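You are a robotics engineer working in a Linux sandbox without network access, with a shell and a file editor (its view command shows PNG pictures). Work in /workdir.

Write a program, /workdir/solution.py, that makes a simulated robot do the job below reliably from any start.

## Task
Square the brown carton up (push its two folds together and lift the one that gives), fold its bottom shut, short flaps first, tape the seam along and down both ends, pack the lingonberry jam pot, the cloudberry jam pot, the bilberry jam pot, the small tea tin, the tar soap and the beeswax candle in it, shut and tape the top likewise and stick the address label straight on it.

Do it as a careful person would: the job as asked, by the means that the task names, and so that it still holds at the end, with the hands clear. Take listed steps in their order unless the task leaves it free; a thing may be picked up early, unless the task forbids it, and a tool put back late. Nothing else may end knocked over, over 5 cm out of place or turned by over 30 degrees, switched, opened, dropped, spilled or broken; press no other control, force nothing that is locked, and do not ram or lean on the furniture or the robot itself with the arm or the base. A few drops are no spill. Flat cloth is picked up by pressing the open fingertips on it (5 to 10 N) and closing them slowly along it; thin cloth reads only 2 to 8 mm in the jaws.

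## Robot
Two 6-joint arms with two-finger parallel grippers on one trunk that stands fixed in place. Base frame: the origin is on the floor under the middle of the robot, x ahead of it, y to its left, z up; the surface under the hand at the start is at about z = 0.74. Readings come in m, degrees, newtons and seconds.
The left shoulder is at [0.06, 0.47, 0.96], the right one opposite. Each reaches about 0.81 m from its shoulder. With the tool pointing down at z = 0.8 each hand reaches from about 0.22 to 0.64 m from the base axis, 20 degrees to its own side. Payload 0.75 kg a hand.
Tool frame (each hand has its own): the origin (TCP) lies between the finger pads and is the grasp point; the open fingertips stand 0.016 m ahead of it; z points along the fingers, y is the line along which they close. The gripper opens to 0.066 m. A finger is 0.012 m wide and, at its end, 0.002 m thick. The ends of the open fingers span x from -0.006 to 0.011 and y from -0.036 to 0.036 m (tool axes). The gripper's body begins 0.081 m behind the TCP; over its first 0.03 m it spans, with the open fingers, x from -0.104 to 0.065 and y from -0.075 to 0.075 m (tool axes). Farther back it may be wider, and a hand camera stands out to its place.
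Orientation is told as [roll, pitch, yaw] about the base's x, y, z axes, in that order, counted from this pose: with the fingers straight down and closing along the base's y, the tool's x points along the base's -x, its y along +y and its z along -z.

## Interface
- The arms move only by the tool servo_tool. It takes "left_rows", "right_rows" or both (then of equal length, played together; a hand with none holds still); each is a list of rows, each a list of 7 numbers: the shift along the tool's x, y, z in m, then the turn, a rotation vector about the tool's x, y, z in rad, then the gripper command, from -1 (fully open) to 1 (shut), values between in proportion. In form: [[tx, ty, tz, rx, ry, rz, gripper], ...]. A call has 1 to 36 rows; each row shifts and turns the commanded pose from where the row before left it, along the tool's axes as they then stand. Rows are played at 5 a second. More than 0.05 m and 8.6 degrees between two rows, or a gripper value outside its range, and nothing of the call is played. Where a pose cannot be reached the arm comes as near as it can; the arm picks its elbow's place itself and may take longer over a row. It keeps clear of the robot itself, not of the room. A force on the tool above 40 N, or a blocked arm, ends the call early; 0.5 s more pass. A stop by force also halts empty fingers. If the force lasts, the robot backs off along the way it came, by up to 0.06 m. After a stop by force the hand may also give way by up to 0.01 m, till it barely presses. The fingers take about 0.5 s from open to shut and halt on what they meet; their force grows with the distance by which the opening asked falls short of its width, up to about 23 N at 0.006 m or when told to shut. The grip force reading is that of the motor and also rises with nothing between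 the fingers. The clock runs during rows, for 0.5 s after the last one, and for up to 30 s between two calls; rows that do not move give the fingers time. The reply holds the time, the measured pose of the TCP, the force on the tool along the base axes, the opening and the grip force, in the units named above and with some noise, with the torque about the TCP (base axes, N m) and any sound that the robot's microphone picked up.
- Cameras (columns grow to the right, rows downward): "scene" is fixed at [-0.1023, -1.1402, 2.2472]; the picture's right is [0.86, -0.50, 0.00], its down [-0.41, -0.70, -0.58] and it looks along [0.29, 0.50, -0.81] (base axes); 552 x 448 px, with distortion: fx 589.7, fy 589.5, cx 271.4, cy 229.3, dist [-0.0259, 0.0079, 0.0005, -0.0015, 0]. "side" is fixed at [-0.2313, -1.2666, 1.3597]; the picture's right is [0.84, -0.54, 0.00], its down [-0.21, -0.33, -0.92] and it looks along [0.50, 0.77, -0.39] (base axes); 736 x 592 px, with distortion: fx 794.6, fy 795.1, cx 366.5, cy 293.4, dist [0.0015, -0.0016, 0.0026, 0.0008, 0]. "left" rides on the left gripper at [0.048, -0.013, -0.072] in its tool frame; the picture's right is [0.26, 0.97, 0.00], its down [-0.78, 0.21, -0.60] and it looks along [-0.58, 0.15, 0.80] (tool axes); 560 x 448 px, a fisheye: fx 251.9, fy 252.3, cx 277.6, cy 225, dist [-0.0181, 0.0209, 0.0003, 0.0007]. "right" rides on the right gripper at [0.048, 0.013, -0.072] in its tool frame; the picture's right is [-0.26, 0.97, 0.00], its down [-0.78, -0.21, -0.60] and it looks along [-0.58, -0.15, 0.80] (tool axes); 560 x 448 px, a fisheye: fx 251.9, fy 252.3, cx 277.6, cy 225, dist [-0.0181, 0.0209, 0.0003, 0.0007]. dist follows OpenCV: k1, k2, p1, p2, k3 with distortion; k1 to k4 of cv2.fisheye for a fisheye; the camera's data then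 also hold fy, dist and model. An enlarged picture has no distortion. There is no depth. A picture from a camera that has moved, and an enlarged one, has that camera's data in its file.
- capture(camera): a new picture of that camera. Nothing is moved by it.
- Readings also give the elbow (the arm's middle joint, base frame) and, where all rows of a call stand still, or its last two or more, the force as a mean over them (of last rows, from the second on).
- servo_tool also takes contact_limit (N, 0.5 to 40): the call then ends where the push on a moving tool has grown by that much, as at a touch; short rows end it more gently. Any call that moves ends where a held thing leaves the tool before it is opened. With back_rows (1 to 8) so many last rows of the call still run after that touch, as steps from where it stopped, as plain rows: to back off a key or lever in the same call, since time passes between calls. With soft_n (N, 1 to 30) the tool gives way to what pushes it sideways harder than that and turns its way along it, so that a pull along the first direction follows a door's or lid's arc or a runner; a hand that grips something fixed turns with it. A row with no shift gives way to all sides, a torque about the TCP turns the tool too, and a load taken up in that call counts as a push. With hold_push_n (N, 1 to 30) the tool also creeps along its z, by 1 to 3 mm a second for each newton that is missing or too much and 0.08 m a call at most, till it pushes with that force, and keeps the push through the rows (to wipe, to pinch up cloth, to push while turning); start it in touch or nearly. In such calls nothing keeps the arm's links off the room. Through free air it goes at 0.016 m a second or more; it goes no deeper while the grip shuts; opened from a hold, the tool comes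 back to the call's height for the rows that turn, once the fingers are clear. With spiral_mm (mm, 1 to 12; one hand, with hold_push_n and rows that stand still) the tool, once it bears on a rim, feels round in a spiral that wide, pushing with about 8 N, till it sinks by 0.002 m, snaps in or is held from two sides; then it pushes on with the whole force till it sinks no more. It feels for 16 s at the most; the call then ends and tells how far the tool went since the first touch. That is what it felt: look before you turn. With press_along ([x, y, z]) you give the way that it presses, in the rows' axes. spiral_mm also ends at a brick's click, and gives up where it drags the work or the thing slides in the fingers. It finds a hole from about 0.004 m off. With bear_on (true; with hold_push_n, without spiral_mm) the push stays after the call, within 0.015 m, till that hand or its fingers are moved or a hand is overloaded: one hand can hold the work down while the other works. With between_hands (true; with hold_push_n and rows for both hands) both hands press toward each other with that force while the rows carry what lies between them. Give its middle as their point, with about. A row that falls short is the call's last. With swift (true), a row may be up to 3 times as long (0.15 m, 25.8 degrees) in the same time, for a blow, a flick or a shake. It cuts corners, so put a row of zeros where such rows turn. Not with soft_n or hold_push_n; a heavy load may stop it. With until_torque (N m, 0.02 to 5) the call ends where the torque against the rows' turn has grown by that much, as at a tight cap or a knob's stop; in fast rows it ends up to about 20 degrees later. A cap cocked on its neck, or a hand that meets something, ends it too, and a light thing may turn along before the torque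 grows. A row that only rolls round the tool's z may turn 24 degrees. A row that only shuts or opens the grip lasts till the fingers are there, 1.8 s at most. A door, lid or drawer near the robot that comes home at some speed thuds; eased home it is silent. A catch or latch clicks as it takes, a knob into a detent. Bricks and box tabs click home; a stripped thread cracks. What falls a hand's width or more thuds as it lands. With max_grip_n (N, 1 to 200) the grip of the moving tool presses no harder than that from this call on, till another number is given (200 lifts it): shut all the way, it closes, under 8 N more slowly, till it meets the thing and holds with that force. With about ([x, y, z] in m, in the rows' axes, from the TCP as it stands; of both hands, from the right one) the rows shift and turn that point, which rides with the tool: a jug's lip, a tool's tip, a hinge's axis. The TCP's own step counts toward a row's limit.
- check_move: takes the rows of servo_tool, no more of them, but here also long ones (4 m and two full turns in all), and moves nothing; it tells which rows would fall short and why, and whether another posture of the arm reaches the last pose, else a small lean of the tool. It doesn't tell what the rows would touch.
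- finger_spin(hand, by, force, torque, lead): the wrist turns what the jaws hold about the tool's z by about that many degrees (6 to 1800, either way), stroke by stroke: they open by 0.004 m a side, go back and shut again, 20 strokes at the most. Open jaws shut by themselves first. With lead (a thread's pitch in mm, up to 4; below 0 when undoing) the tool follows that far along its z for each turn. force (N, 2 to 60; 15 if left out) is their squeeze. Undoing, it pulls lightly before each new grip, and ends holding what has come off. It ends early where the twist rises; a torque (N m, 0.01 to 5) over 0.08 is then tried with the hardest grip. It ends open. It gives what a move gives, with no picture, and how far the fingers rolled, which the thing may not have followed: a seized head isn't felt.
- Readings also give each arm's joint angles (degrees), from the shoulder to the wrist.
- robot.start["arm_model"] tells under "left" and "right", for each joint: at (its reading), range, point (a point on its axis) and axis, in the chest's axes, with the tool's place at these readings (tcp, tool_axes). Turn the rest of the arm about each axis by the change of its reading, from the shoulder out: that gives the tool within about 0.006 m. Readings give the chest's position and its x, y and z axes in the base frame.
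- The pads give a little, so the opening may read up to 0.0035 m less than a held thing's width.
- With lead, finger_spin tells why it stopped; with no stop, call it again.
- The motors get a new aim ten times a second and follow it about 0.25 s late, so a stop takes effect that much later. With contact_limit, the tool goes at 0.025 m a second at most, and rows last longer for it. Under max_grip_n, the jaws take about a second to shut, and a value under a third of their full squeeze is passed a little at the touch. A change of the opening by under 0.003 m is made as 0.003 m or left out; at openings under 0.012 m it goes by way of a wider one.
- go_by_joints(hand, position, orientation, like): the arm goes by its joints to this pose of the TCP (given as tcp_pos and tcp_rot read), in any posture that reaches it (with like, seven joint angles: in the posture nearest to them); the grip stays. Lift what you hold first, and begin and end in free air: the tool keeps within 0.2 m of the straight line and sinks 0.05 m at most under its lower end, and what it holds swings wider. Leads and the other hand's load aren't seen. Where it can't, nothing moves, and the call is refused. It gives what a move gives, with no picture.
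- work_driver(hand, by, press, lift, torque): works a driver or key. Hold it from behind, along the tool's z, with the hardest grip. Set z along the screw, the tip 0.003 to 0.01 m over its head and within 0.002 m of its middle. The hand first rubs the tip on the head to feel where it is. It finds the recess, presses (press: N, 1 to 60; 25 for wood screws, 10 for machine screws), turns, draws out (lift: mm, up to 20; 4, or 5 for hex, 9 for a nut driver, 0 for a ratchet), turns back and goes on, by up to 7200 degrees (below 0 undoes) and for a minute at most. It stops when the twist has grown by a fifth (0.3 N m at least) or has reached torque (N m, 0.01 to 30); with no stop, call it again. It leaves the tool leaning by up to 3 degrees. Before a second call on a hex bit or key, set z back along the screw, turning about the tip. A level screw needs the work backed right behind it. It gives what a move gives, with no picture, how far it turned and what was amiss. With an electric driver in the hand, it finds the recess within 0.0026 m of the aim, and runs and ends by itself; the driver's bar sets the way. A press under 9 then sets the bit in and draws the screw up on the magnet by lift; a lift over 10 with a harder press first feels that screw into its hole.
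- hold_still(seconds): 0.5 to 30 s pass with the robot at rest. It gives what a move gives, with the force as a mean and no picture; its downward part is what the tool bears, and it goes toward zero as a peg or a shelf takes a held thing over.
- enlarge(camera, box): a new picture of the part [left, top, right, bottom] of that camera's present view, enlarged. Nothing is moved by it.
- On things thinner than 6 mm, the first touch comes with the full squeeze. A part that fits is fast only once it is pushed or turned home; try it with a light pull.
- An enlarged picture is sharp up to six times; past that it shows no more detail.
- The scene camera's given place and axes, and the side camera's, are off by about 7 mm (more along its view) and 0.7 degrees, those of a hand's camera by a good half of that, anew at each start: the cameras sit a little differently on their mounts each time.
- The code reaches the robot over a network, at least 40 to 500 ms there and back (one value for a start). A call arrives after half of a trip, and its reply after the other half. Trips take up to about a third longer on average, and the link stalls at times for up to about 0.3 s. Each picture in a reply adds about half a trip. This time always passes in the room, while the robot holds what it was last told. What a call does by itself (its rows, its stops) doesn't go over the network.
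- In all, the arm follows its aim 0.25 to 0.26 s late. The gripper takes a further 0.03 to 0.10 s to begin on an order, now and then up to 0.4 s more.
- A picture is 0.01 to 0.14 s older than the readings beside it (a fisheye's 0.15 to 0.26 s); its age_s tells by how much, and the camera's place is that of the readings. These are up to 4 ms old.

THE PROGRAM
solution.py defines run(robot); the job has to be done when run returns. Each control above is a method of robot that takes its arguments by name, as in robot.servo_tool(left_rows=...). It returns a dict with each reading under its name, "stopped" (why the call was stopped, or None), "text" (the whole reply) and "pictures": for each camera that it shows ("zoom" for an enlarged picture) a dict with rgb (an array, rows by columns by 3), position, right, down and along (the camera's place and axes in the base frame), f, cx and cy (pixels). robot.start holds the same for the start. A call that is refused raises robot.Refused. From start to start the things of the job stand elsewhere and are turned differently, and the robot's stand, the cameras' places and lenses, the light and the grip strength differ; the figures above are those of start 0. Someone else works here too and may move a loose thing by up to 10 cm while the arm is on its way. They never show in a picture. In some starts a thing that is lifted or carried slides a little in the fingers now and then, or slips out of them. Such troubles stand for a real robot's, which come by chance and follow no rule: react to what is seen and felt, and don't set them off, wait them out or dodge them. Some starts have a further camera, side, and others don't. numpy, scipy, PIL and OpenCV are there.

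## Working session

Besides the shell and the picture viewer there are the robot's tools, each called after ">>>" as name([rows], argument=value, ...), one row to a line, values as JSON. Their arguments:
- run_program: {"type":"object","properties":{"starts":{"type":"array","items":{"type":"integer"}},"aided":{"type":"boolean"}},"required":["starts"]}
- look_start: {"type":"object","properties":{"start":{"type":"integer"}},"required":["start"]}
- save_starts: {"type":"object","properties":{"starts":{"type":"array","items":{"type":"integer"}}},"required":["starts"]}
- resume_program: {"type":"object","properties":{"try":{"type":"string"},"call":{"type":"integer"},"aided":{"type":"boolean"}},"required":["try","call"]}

Start 0 reads:
t: 0.0
left_tcp_pos: [0.2865, -0.0206, 0.9631]
left_tcp_rot: [1.0, 0.6, -0.3]
left_force: [-0.7, 0.4, -0.5]
left_ft_torque: [0.0, 0.01, 0.01]
left_finger_gap: 0.066
left_gripper_force: 0.2
left_joint angles: [65.2, 41.9, 0.0, 44.3, 0.2, 94.9, 64.8]
left_elbow: [0.1631, 0.2478, 1.1432]
right_tcp_pos: [0.4032, -0.4109, 1.0127]
right_tcp_rot: [-0.1, 0.8, 0.0]
right_force: [0.8, -0.3, -0.5]
right_ft_torque: [0.0, -0.03, 0.02]
right_finger_gap: 0.066
right_gripper_force: 0.1
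right_joint angles: [9.8, -0.8, 0.0, 100.1, 0.1, 81.5, 9.7]
right_elbow: [0.1139, -0.4608, 1.261]
chest position: [-0.0001, -0.0001, 0.9598]
chest axes: [[1.0, -0.0004, 0.0], [0.0004, 1.0, 0.0], [0.0, 0.0, 1.0]]
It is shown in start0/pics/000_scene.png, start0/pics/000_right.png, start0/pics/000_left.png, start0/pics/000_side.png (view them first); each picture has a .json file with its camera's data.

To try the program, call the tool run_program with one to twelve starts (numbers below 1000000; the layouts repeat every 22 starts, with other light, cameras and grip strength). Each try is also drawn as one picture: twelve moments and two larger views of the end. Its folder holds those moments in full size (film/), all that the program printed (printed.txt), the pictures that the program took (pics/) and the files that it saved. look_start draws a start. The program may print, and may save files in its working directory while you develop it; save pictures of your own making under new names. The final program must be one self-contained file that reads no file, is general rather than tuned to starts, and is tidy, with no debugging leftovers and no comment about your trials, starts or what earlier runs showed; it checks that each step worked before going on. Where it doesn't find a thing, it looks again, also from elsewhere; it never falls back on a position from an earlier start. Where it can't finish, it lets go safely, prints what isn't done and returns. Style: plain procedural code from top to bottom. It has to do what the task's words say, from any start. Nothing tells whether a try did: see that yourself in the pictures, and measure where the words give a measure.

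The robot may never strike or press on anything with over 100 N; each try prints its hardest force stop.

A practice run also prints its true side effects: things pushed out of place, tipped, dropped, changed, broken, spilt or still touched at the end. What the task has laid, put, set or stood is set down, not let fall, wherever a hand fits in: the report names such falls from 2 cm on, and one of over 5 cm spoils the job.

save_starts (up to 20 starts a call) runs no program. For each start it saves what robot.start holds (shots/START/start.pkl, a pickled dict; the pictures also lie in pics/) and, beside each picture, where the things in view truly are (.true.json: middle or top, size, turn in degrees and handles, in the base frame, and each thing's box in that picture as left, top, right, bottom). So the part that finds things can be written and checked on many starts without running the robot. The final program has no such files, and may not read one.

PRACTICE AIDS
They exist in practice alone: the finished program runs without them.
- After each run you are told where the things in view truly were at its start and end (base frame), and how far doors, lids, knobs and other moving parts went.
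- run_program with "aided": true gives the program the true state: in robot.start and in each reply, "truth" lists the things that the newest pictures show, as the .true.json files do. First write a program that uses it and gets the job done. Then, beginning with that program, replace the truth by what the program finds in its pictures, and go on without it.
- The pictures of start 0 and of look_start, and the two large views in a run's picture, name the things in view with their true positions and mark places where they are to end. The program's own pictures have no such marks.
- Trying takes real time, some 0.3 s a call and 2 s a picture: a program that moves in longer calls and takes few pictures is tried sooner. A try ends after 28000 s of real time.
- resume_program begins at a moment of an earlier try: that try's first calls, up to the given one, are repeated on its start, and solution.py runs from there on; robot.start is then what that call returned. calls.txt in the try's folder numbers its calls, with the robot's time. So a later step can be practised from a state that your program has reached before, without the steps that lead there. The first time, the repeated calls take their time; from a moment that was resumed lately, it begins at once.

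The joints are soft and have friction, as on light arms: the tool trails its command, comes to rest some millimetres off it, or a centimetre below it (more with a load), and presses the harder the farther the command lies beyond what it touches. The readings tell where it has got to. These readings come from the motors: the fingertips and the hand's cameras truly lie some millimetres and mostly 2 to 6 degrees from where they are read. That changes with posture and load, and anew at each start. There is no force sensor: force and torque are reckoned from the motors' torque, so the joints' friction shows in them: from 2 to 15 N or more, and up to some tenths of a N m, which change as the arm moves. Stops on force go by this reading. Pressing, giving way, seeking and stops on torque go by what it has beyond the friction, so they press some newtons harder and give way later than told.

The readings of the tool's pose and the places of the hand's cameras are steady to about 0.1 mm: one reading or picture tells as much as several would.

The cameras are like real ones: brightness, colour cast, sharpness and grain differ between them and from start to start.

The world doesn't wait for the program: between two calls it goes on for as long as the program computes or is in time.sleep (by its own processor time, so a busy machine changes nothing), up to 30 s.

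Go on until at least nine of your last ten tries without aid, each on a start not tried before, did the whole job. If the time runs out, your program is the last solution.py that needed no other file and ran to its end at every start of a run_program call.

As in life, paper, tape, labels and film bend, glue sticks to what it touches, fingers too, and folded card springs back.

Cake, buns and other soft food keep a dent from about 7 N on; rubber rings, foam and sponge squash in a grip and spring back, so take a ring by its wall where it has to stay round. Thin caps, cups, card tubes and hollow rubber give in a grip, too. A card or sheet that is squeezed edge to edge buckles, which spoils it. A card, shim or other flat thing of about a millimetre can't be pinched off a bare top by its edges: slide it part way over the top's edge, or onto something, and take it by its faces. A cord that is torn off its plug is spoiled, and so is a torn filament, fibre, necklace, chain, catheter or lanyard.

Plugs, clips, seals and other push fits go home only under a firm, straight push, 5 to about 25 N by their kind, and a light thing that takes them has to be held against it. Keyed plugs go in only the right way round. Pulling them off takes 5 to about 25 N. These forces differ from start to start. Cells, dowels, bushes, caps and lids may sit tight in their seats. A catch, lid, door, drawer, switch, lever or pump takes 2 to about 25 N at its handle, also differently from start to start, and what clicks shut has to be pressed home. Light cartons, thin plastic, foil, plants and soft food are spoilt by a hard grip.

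```bash
cd /workdir; ls -laR . | head -60; cat start0/pics/*.json; nproc; free -g; python3 -c "import numpy, scipy, cv2, PIL; print(numpy.__version__, scipy.__version__, cv2.__version__)"
```

```text
.:
total 16
drwxr-xr-x  4 agent agent 4096 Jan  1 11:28 .
drwxr-xr-x 22 root  root  4096 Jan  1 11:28 ..
drwxr-xr-x  2 agent agent 4096 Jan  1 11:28 pics
drwxr-xr-x  3 agent agent 4096 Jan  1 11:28 start0

./pics:
total 8
drwxr-xr-x 2 agent agent 4096 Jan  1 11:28 .
drwxr-xr-x 4 agent agent 4096 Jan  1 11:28 ..

./start0:
total 12
drwxr-xr-x 3 agent agent 4096 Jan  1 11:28 .
drwxr-xr-x 4 agent agent 4096 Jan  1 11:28 ..
drwxr-xr-x 2 agent agent 4096 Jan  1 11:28 pics

./start0/pics:
total 1848
drwxr-xr-x 2 agent agent   4096 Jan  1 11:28 .
drwxr-xr-x 3 agent agent   4096 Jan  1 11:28 ..
-rw-r--r-- 1 agent agent    274 Jan  1  1970 000_left.json
-rw-r--r-- 1 agent agent 379688 Jan  1  1970 000_left.png
-rw-r--r-- 1 agent agent    275 Jan  1  1970 000_right.json
-rw-r--r-- 1 agent agent 392554 Jan  1  1970 000_right.png
-rw-r--r-- 1 agent agent    279 Jan  1  1970 000_scene.json
-rw-r--r-- 1 agent agent 392943 Jan  1  1970 000_scene.png
-rw-r--r-- 1 agent agent    278 Jan  1  1970 000_side.json
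-rw-r--r-- 1 agent agent 698683 Jan  1  1970 000_side.png
{"position": [0.2395, -0.0353, 1.0361], "right": [-0.2513, 0.9677, 0.018], "down": [0.7828, 0.1923, 0.5918], "along": [0.5692, 0.1628, -0.8059], "f": 251.9, "cx": 277.6, "cy": 225.0, "fy": 252.3, "dist": [-0.0181, 0.0209, 0.0003, 0.0007], "model": "fisheye", "age_s": 0.247}{"position": [0.3565, -0.3984, 1.0857], "right": [0.2564, 0.9666, -0.005], "down": [0.7833, -0.2047, 0.587], "along": [0.5663, -0.1544, -0.8095], "f": 251.9, "cx": 277.6, "cy": 225.0, "fy": 252.3, "dist": [-0.0181, 0.0209, 0.0003, 0.0007], "model": "fisheye", "age_s": 0.228}{"position": [-0.1023, -1.1402, 2.2472], "right": [0.8647, -0.5024, 0.0], "down": [-0.4086, -0.7032, -0.5819], "along": [0.2923, 0.5031, -0.8133], "f": 589.7, "cx": 271.4, "cy": 229.3, "fy": 589.5, "dist": [-0.0259, 0.0079, 0.0005, -0.0015, 0], "model": "radial", "age_s": 0.022}{"position": [-0.2313, -1.2666, 1.3597], "right": [0.8392, -0.5439, 0.0], "down": [-0.2133, -0.3291, -0.9199], "along": [0.5003, 0.7719, -0.3922], "f": 794.6, "cx": 366.5, "cy": 293.4, "fy": 795.1, "dist": [0.0015, -0.0016, 0.0026, 0.0008, 0], "model": "radial", "age_s": 0.029}2
               total        used        free      shared  buff/cache   available
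Mem:               3           0           3           0           0           3
Swap:              0           0           0
2.3.5 1.16.1 4.12.0
```

View /workdir/start0/pics/000_scene.png

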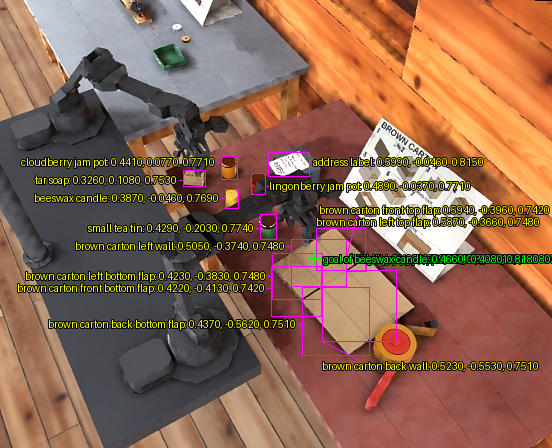

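View /workdir/start0/pics/000_side.png

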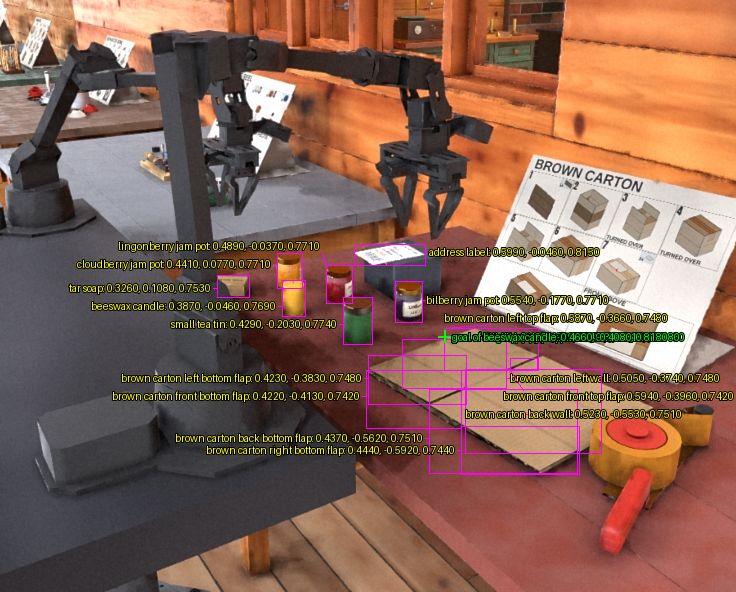

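View /workdir/start0/pics/000_left.png

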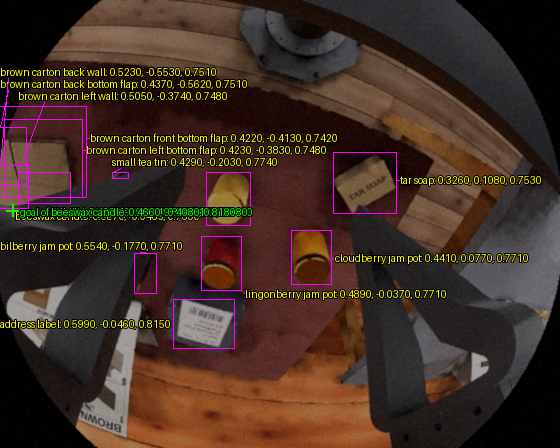

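View /workdir/start0/pics/000_right.png

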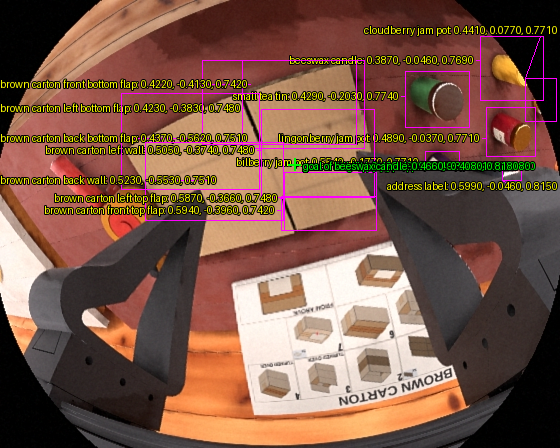

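>>> save_starts(starts=[0,1,2,3,4,5,6,7,8,9,10,11,12,13,14,15,16,17,18,19])

```text
shots/0: start.pkl, pics/000_scene.true.json, pics/000_right.true.json, pics/000_left.true.json, pics/000_side.true.json
shots/1: start.pkl, pics/000_scene.true.json, pics/000_right.true.json, pics/000_left.true.json, pics/000_side.true.json
shots/2: start.pkl, pics/000_scene.true.json, pics/000_right.true.json, pics/000_left.true.json, pics/000_side.true.json
shots/3: start.pkl, pics/000_scene.true.json, pics/000_right.true.json, pics/000_left.true.json, pics/000_side.true.json
shots/4: start.pkl, pics/000_scene.true.json, pics/000_right.true.json, pics/000_left.true.json, pics/000_side.true.json
shots/5: start.pkl, pics/000_scene.true.json, pics/000_right.true.json, pics/000_left.true.json, pics/000_side.true.json
shots/6: start.pkl, pics/000_scene.true.json, pics/000_right.true.json, pics/000_left.true.json, pics/000_side.true.json
shots/7: start.pkl, pics/000_scene.true.json, pics/000_right.true.json, pics/000_left.true.json, pics/000_side.true.json
shots/8: start.pkl, pics/000_scene.true.json, pics/000_right.true.json, pics/000_left.true.json, pics/000_side.true.json
shots/9: start.pkl, pics/000_scene.true.json, pics/000_right.true.json, pics/000_left.true.json, pics/000_side.true.json
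shots/10: start.pkl, pics/000_scene.true.json, pics/000_right.true.json, pics/000_left.true.json, pics/000_side.true.json
shots/11: start.pkl, pics/000_scene.true.json, pics/000_right.true.json, pics/000_left.true.json, pics/000_side.true.json
shots/12: start.pkl, pics/000_scene.true.json, pics/000_right.true.json, pics/000_left.true.json, pics/000_side.true.json
shots/13: start.pkl, pics/000_scene.true.json, pics/000_right.true.json, pics/000_left.true.json, pics/000_side.true.json
shots/14: start.pkl, pics/000_scene.true.json, pics/000_right.true.json, pics/000_left.true.json, pics/000_side.true.json
shots/15: start.pkl, pics/000_scene.true.json, pics/000_right.true.json, pics/000_left.true.json, pics/000_side.true.json
shots/16: start.pkl, pics/000_scene.true.json, pics/000_right.true.json, pics/000_left.true.json, pics/000_side.true.json
shots/17: start.pkl, pics/000_scene.true.json, pics/000_right.true.json, pics/000_left.true.json, pics/000_side.true.json
shots/18: start.pkl, pics/000_scene.true.json, pics/000_right.true.json, pics/000_left.true.json, pics/000_side.true.json
shots/19: start.pkl, pics/000_scene.true.json, pics/000_right.true.json, pics/000_left.true.json, pics/000_side.true.json
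```

```bash
cd /workdir; ls -R shots/0; cat shots/0/pics/000_scene.true.json; echo; cat shots/0/pics/000_side.true.json; echo; python3 -c "
import pickle
d=pickle.load(open('shots/0/start.pkl','rb'))
for k,v in d.items():
    if k!='pictures': print(k,v)
for k,v in d['pictures'].items(): print(k,{a:b for a,b in v.items() if a!='rgb'}, v['rgb'].shape)
"
```

```text
shots/0:
pics
start.pkl

shots/0/pics:
000_left.json
000_left.png
000_left.true.json
000_right.json
000_right.png
000_right.true.json
000_scene.json
000_scene.png
000_scene.true.json
000_side.json
000_side.png
000_side.true.json
{"time_s": 0.0, "things": [{"name": "lingonberry jam pot", "centre": [0.489, -0.037, 0.771], "size": [0.048, 0.048, 0.063], "yaw": 61.0, "tilt": 0, "foot_top_z": [0.74, 0.803], "box": [251, 173, 265, 194]}, {"name": "brown carton inside", "top": [0.466, -0.408, 0.818], "size": [0.198, 0.138], "yaw": -84.0}, {"name": "cloudberry jam pot", "centre": [0.441, 0.077, 0.771], "size": [0.048, 0.048, 0.063], "yaw": 95.0, "tilt": 0, "foot_top_z": [0.74, 0.803], "box": [221, 156, 237, 179]}, {"name": "bilberry jam pot", "centre": [0.554, -0.177, 0.771], "size": [0.048, 0.048, 0.063], "yaw": 4.0, "tilt": 0, "foot_top_z": [0.74, 0.803]}, {"name": "small tea tin", "centre": [0.429, -0.203, 0.774], "size": [0.05, 0.05, 0.068], "yaw": 118.0, "tilt": 0, "foot_top_z": [0.74, 0.808], "box": [260, 214, 276, 239]}, {"name": "tar soap", "centre": [0.326, 0.108, 0.753], "size": [0.066, 0.044, 0.026], "yaw": 143.0, "tilt": 0, "foot_top_z": [0.74, 0.766], "box": [183, 170, 205, 186]}, {"name": "beeswax candle", "centre": [0.387, -0.046, 0.769], "size": [0.042, 0.042, 0.058], "yaw": 60.0, "tilt": 0, "foot_top_z": [0.74, 0.798], "box": [225, 189, 238, 208]}, {"name": "address label", "centre": [0.599, -0.046,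 0.815], "size": [0.076, 0.114, 0.0], "yaw": -94.0, "tilt": 0, "foot_top_z": [0.814, 0.816], "box": [268, 152, 309, 176]}, {"name": "brown carton left bottom flap", "centre": [0.423, -0.383, 0.748], "handles": [[0.396, -0.409, 0.749]], "moves": "turns", "axis": [0.1, -0.99, 0.03], "pivot": [0.461, -0.379, 0.748], "now": 0.0, "shut_open": [90.0, 0.0], "box": [272, 253, 322, 299]}, {"name": "brown carton front bottom flap", "centre": [0.422, -0.413, 0.742], "handles": [[0.389, -0.382, 0.742]], "moves": "turns", "axis": [-0.1, 0.99, 0.0], "pivot": [0.46, -0.409, 0.742], "now": 0.0, "shut_open": [90.0, 0.0], "box": [271, 266, 321, 316]}, {"name": "brown carton left wall", "centre": [0.505, -0.374, 0.748], "moves": "turns", "axis": [-0.99, -0.1, 0.0], "pivot": [0.512, -0.449, 0.749], "now": 2.0, "shut_open": [90.0, 0.0], "box": [291, 239, 346, 286]}, {"name": "brown carton back bottom flap", "centre": [0.437, -0.562, 0.751], "handles": [[0.411, -0.599, 0.751]], "moves": "turns", "axis": [0.1, -0.99, 0.0], "pivot": [0.475, -0.558, 0.751], "now": 0.0, "shut_open": [90.0, 0.0], "box": [302, 287, 369, 355]}, {"name": "brown carton back wall", "centre": [0.523, -0.553, 0.751], "moves": "turns", "axis": [-0.99, -0.1, 0.0], "pivot": [0.533, -0.658, 0.749], "now": 178.0, "shut_open": [90.0, 0.0], "box": [322, 270, 396, 341]}, {"name": "brown carton left top flap", "centre": [0.587, -0.366, 0.748], "handles": [[0.617, -0.363, 0.748]], "moves": "turns", "axis": [-0.1, 0.99, -0.03], "pivot": [0.549, -0.37, 0.748], "now": 0.0, "shut_open": [90.0, 0.0], "box": [316, 228, 365, 270]}, {"name": "brown carton right bottom flap", "centre": [0.444, -0.592, 0.744], "handles": [[0.412, -0.571, 0.744]], "moves": "turns", "axis": [-0.1, 0.99, -0.03], "pivot": [0.482, -0.588, 0.744], "now": -0.0, "shut_open":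 [90.0, 0.0]}, {"name": "brown carton front top flap", "centre": [0.594, -0.396, 0.742], "handles": [[0.623, -0.393, 0.742]], "moves": "turns", "axis": [0.1, -0.99, 0.0], "pivot": [0.556, -0.399, 0.742], "now": 0.0, "shut_open": [90.0, 0.0], "box": [346, 258, 366, 271]}]}
{"time_s": 0.0, "things": [{"name": "lingonberry jam pot", "centre": [0.489, -0.037, 0.771], "size": [0.048, 0.048, 0.063], "yaw": 61.0, "tilt": 0, "foot_top_z": [0.74, 0.803], "box": [326, 265, 352, 303]}, {"name": "brown carton inside", "top": [0.466, -0.408, 0.818], "size": [0.198, 0.138], "yaw": -84.0}, {"name": "cloudberry jam pot", "centre": [0.441, 0.077, 0.771], "size": [0.048, 0.048, 0.063], "yaw": 95.0, "tilt": 0, "foot_top_z": [0.74, 0.803], "box": [277, 253, 302, 288]}, {"name": "bilberry jam pot", "centre": [0.554, -0.177, 0.771], "size": [0.048, 0.048, 0.063], "yaw": 4.0, "tilt": 0, "foot_top_z": [0.74, 0.803], "box": [395, 281, 422, 322]}, {"name": "small tea tin", "centre": [0.429, -0.203, 0.774], "size": [0.05, 0.05, 0.068], "yaw": 118.0, "tilt": 0, "foot_top_z": [0.74, 0.808], "box": [343, 297, 372, 344]}, {"name": "tar soap", "centre": [0.326, 0.108, 0.753], "size": [0.066, 0.044, 0.026], "yaw": 143.0, "tilt": 0, "foot_top_z": [0.74, 0.766], "box": [217, 275, 249, 297]}, {"name": "beeswax candle", "centre": [0.387, -0.046, 0.769], "size": [0.042, 0.042, 0.058], "yaw": 60.0, "tilt": 0, "foot_top_z": [0.74, 0.798], "box": [282, 280, 305, 316]}, {"name": "address label", "centre": [0.599, -0.046, 0.815], "size": [0.076, 0.114, 0.0], "yaw": -94.0, "tilt": 0, "foot_top_z": [0.814, 0.816], "box": [354, 244, 425, 265]}, {"name": "brown carton left bottom flap", "centre": [0.423, -0.383, 0.748], "handles": [[0.396, -0.409, 0.749]], "moves": "turns", "axis": [0.1, -0.99, 0.03], "pivot": [0.461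, -0.379, 0.748], "now": 0.0, "shut_open": [90.0, 0.0], "box": [368, 355, 466, 404]}, {"name": "brown carton front bottom flap", "centre": [0.422, -0.413, 0.742], "handles": [[0.389, -0.382, 0.742]], "moves": "turns", "axis": [-0.1, 0.99, 0.0], "pivot": [0.46, -0.409, 0.742], "now": 0.0, "shut_open": [90.0, 0.0], "box": [366, 370, 461, 428]}, {"name": "brown carton left wall", "centre": [0.505, -0.374, 0.748], "moves": "turns", "axis": [-0.99, -0.1, 0.0], "pivot": [0.512, -0.449, 0.749], "now": 2.0, "shut_open": [90.0, 0.0], "box": [402, 339, 506, 388]}, {"name": "brown carton back bottom flap", "centre": [0.437, -0.562, 0.751], "handles": [[0.411, -0.599, 0.751]], "moves": "turns", "axis": [0.1, -0.99, 0.0], "pivot": [0.475, -0.558, 0.751], "now": 0.0, "shut_open": [90.0, 0.0], "box": [429, 389, 577, 473]}, {"name": "brown carton back wall", "centre": [0.523, -0.553, 0.751], "moves": "turns", "axis": [-0.99, -0.1, 0.0], "pivot": [0.533, -0.658, 0.749], "now": 178.0, "shut_open": [90.0, 0.0], "box": [465, 369, 601, 453]}, {"name": "brown carton left top flap", "centre": [0.587, -0.366, 0.748], "handles": [[0.617, -0.363, 0.748]], "moves": "turns", "axis": [-0.1, 0.99, -0.03], "pivot": [0.549, -0.37, 0.748], "now": 0.0, "shut_open": [90.0, 0.0], "box": [444, 328, 538, 370]}, {"name": "brown carton right bottom flap", "centre": [0.444, -0.592, 0.744], "handles": [[0.412, -0.571, 0.744]], "moves": "turns", "axis": [-0.1, 0.99, -0.03], "pivot": [0.482, -0.588, 0.744], "now": -0.0, "shut_open": [90.0, 0.0], "box": [461, 426, 579, 474]}, {"name": "brown carton front top flap", "centre": [0.594, -0.396, 0.742], "handles": [[0.623, -0.393, 0.742]], "moves": "turns", "axis": [0.1, -0.99, 0.0], "pivot": [0.556, -0.399, 0.742], "now": 0.0, "shut_open": [90.0, 0.0], "box": [510, 358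, 537, 370]}]}
stopped None
text t: 0.0
left_tcp_pos: [0.2865, -0.0206, 0.9631]
left_tcp_rot: [1.0, 0.6, -0.3]
left_force: [-0.7, 0.4, -0.5]
left_ft_torque: [0.0, 0.01, 0.01]
left_finger_gap: 0.066
left_gripper_force: 0.2
left_joint angles: [65.2, 41.9, 0.0, 44.3, 0.2, 94.9, 64.8]
left_elbow: [0.1631, 0.2478, 1.1432]
right_tcp_pos: [0.4032, -0.4109, 1.0127]
right_tcp_rot: [-0.1, 0.8, 0.0]
right_force: [0.8, -0.3, -0.5]
right_ft_torque: [0.0, -0.03, 0.02]
right_finger_gap: 0.066
right_gripper_force: 0.1
right_joint angles: [9.8, -0.8, 0.0, 100.1, 0.1, 81.5, 9.7]
right_elbow: [0.1139, -0.4608, 1.261]
chest position: [-0.0001, -0.0001, 0.9598]
chest axes: [[1.0, -0.0004, 0.0], [0.0004, 1.0, 0.0], [0.0, 0.0, 1.0]]
t 0.0
left_tcp_pos [0.2865, -0.0206, 0.9631]
left_tcp_rot [1.0, 0.6, -0.3]
left_force [-0.7, 0.4, -0.5]
left_ft_torque [0.0, 0.01, 0.01]
left_finger_gap 0.066
left_gripper_force 0.2
left_joint angles [65.2, 41.9, 0.0, 44.3, 0.2, 94.9, 64.8]
left_elbow [0.1631, 0.2478, 1.1432]
right_tcp_pos [0.4032, -0.4109, 1.0127]
right_tcp_rot [-0.1, 0.8, 0.0]
right_force [0.8, -0.3, -0.5]
right_ft_torque [0.0, -0.03, 0.02]
right_finger_gap 0.066
right_gripper_force 0.1
right_joint angles [9.8, -0.8, 0.0, 100.1, 0.1, 81.5, 9.7]
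right_elbow [0.1139, -0.4608, 1.261]
chest position [-0.0001, -0.0001, 0.9598]
chest axes [[1.0, -0.0004, 0.0], [0.0004, 1.0, 0.0], [0.0, 0.0, 1.0]]
arm_model {'left': {'at': [65.16, 41.95, 0.0, 44.35, 0.18, 94.85, 64.84], 'range': [[-175.0, 175.0], [-104.0, 70.0], [0.0, 0.0], [2.0, 178.0], [-175.0, 175.0], [-105.0, 126.0], [-175.0, 175.0]], 'point': [[0.06, 0.47, -0.048], [0.06, 0.47, 0.0], [0.06, 0.47, 0.0], [0.1628, 0.2478, 0.1833], [0.2467, 0.0667, 0.1963], [0.2886, -0.0238, 0.2027], [0.2874, -0.0221, 0.098]], 'axis': [[0.0, 0.0, -1.0], [0.9075, 0.4201, 0.0], [0.0, 0.0, 0.0], [0.9075, 0.4201, 0.0], [-0.4192, 0.9056, -0.0646], [0.9076, 0.4199, -0.0031], [0.0112, -0.0168, 0.9998]], 'slides': [False, False, False, False, False, False, False], 'tcp': [0.2864, -0.0205, 0.003], 'tool_axes': [[-0.9999, 0.005, 0.0105], [0.0052, 0.9998, 0.0168], [-0.0104, 0.0168, -0.9998]]}, 'right': {'at': [9.77, -0.84, 0.0, 100.11, 0.08, 81.54, 9.73], 'range': [[-175.0, 175.0], [-104.0, 70.0], [0.0, 0.0], [2.0, 178.0], [-175.0, 175.0], [-105.0, 126.0], [-175.0, 175.0]], 'point': [[0.06, -0.47, -0.048], [0.06, -0.47, 0.0], [0.06, -0.47, 0.0], [0.1143, -0.4607, 0.3008], [0.3089, -0.4272, 0.2686], [0.4061, -0.4104, 0.2525], [0.4046, -0.4105, 0.1478]], 'axis': [[0.0, 0.0, 1.0], [-0.1696, 0.9855, 0.0], [0.0, 0.0, 0.0], [-0.1696, 0.9855, 0.0], [0.9727, 0.1674, -0.161], [-0.1694, 0.9855, 0.0014], [-0.0141, -0.001, -0.9999]], 'slides': [False, False, False, False, False, False, False], 'tcp': [0.4034, -0.4106, 0.0528], 'tool_axes': [[-0.9999, 0.0004, 0.0133], [0.0004, 1.0, -0.001], [-0.0133, -0.001, -0.9999]]}}
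scene {'position': array([-0.1023, -1.1402,  2.2472]), 'right': array([ 0.8647, -0.5024,  0.    ]), 'down': array([-0.4086, -0.7032, -0.5819]), 'along': array([ 0.2923,  0.5031, -0.8133]), 'f': 589.7, 'cx': 271.4, 'cy': 229.3, 'fy': 589.5, 'dist': array([-0.0259,  0.0079,  0.0005, -0.0015,  0.    ]), 'model': 'radial', 'age_s': 0.022} (448, 552, 3)
right {'position': array([ 0.3565, -0.3984,  1.0857]), 'right': array([ 0.2564,  0.9666, -0.005 ]), 'down': array([ 0.7833, -0.2047,  0.587 ]), 'along': array([ 0.5663, -0.1544, -0.8095]), 'f': 251.9, 'cx': 277.6, 'cy': 225.0, 'fy': 252.3, 'dist': array([-0.0181,  0.0209,  0.0003,  0.0007]), 'model': 'fisheye', 'age_s': 0.228} (448, 560, 3)
left {'position': array([ 0.2395, -0.0353,  1.0361]), 'right': array([-0.2513,  0.9677,  0.018 ]), 'down': array([0.7828, 0.1923, 0.5918]), 'along': array([ 0.5692,  0.1628, -0.8059]), 'f': 251.9, 'cx': 277.6, 'cy': 225.0, 'fy': 252.3, 'dist': array([-0.0181,  0.0209,  0.0003,  0.0007]), 'model': 'fisheye', 'age_s': 0.247} (448, 560, 3)
side {'position': array([-0.2313, -1.2666,  1.3597]), 'right': array([ 0.8392, -0.5439,  0.    ]), 'down': array([-0.2133, -0.3291, -0.9199]), 'along': array([ 0.5003,  0.7719, -0.3922]), 'f': 794.6, 'cx': 366.5, 'cy': 293.4, 'fy': 795.1, 'dist': array([ 0.0015, -0.0016,  0.0026,  0.0008,  0.    ]), 'model': 'radial', 'age_s': 0.029} (592, 736, 3)
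```

>>> save_starts(starts=[20,21,22,23,24,25,26,27,28,29,30,31,32,33,34,35,36,37,38,39])

```text
shots/20: start.pkl, pics/000_scene.true.json, pics/000_right.true.json, pics/000_left.true.json, pics/000_side.true.json
shots/21: start.pkl, pics/000_scene.true.json, pics/000_right.true.json, pics/000_left.true.json, pics/000_side.true.json
shots/22: start.pkl, pics/000_scene.true.json, pics/000_right.true.json, pics/000_left.true.json, pics/000_side.true.json
shots/23: start.pkl, pics/000_scene.true.json, pics/000_right.true.json, pics/000_left.true.json, pics/000_side.true.json
shots/24: start.pkl, pics/000_scene.true.json, pics/000_right.true.json, pics/000_left.true.json, pics/000_side.true.json
shots/25: start.pkl, pics/000_scene.true.json, pics/000_right.true.json, pics/000_left.true.json, pics/000_side.true.json
shots/26: start.pkl, pics/000_scene.true.json, pics/000_right.true.json, pics/000_left.true.json, pics/000_side.true.json
shots/27: start.pkl, pics/000_scene.true.json, pics/000_right.true.json, pics/000_left.true.json, pics/000_side.true.json
shots/28: start.pkl, pics/000_scene.true.json, pics/000_right.true.json, pics/000_left.true.json, pics/000_side.true.json
shots/29: start.pkl, pics/000_scene.true.json, pics/000_right.true.json, pics/000_left.true.json, pics/000_side.true.json
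shots/30: start.pkl, pics/000_scene.true.json, pics/000_right.true.json, pics/000_left.true.json, pics/000_side.true.json
shots/31: start.pkl, pics/000_scene.true.json, pics/000_right.true.json, pics/000_left.true.json, pics/000_side.true.json
shots/32: start.pkl, pics/000_scene.true.json, pics/000_right.true.json, pics/000_left.true.json, pics/000_side.true.json
shots/33: start.pkl, pics/000_scene.true.json, pics/000_right.true.json, pics/000_left.true.json, pics/000_side.true.json
shots/34: start.pkl, pics/000_scene.true.json, pics/000_right.true.json, pics/000_left.true.json, pics/000_side.true.json
shots/35: start.pkl, pics/000_scene.true.json, pics/000_right.true.json, pics/000_left.true.json, pics/000_side.true.json
shots/36: start.pkl, pics/000_scene.true.json, pics/000_right.true.json, pics/000_left.true.json, pics/000_side.true.json
shots/37: start.pkl, pics/000_scene.true.json, pics/000_right.true.json, pics/000_left.true.json, pics/000_side.true.json
shots/38: start.pkl, pics/000_scene.true.json, pics/000_right.true.json, pics/000_left.true.json, pics/000_side.true.json
shots/39: start.pkl, pics/000_scene.true.json, pics/000_right.true.json, pics/000_left.true.json, pics/000_side.true.json
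```

```bash
cd /workdir; mkdir -p dev v; cat > dev/mont.py <<'EOF'
import sys, cv2, numpy as np
def mont(files, out, cols=3, scale=1.0, labels=None):
    ims=[]
    for i,f in enumerate(files):
        im=cv2.imread(f) if isinstance(f,str) else f
        if im is None: im=np.zeros((448,560,3),np.uint8)
        if scale!=1: im=cv2.resize(im,None,fx=scale,fy=scale,interpolation=cv2.INTER_AREA if scale<1 else cv2.INTER_CUBIC)
        im=im.copy()
        lab=labels[i] if labels else (f[-28:] if isinstance(f,str) else str(i))
        cv2.putText(im,lab,(4,14),0,0.45,(0,0,0),3); cv2.putText(im,lab,(4,14),0,0.45,(0,255,255),1)
        ims.append(im)
    h=max(i.shape[0] for i in ims); w=max(i.shape[1] for i in ims)
    rows=(len(ims)+cols-1)//cols
    M=np.zeros((rows*h,cols*w,3),np.uint8)
    for k,im in enumerate(ims):
        M[(k//cols)*h:(k//cols)*h+im.shape[0],(k%cols)*w:(k%cols)*w+im.shape[1]]=im
    cv2.imwrite(out,M)
if __name__=='__main__':
    mont(sys.argv[4:],sys.argv[1],int(sys.argv[2]),float(sys.argv[3]))
EOF
python3 dev/mont.py v/a.png 4 0.9 $(for i in 0 1 2 3 4 5 6 7 8 9 10 11; do echo shots/$i/pics/000_scene.png; done)
python3 dev/mont.py v/b.png 4 0.9 $(for i in 12 13 14 15 16 17 18 19 20 21 22 23; do echo shots/$i/pics/000_scene.png; done)
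for i in $(seq 0 39); do ls shots/$i/pics | grep -c side; done | tr '\n' ' '
```

```text
3 3 3 3 3 3 3 3 3 3 3 3 3 3 3 3 3 3 3 3 3 3 3 3 3 3 3 3 3 3 3 3 3 3 3 3 3 3 3 3 
```

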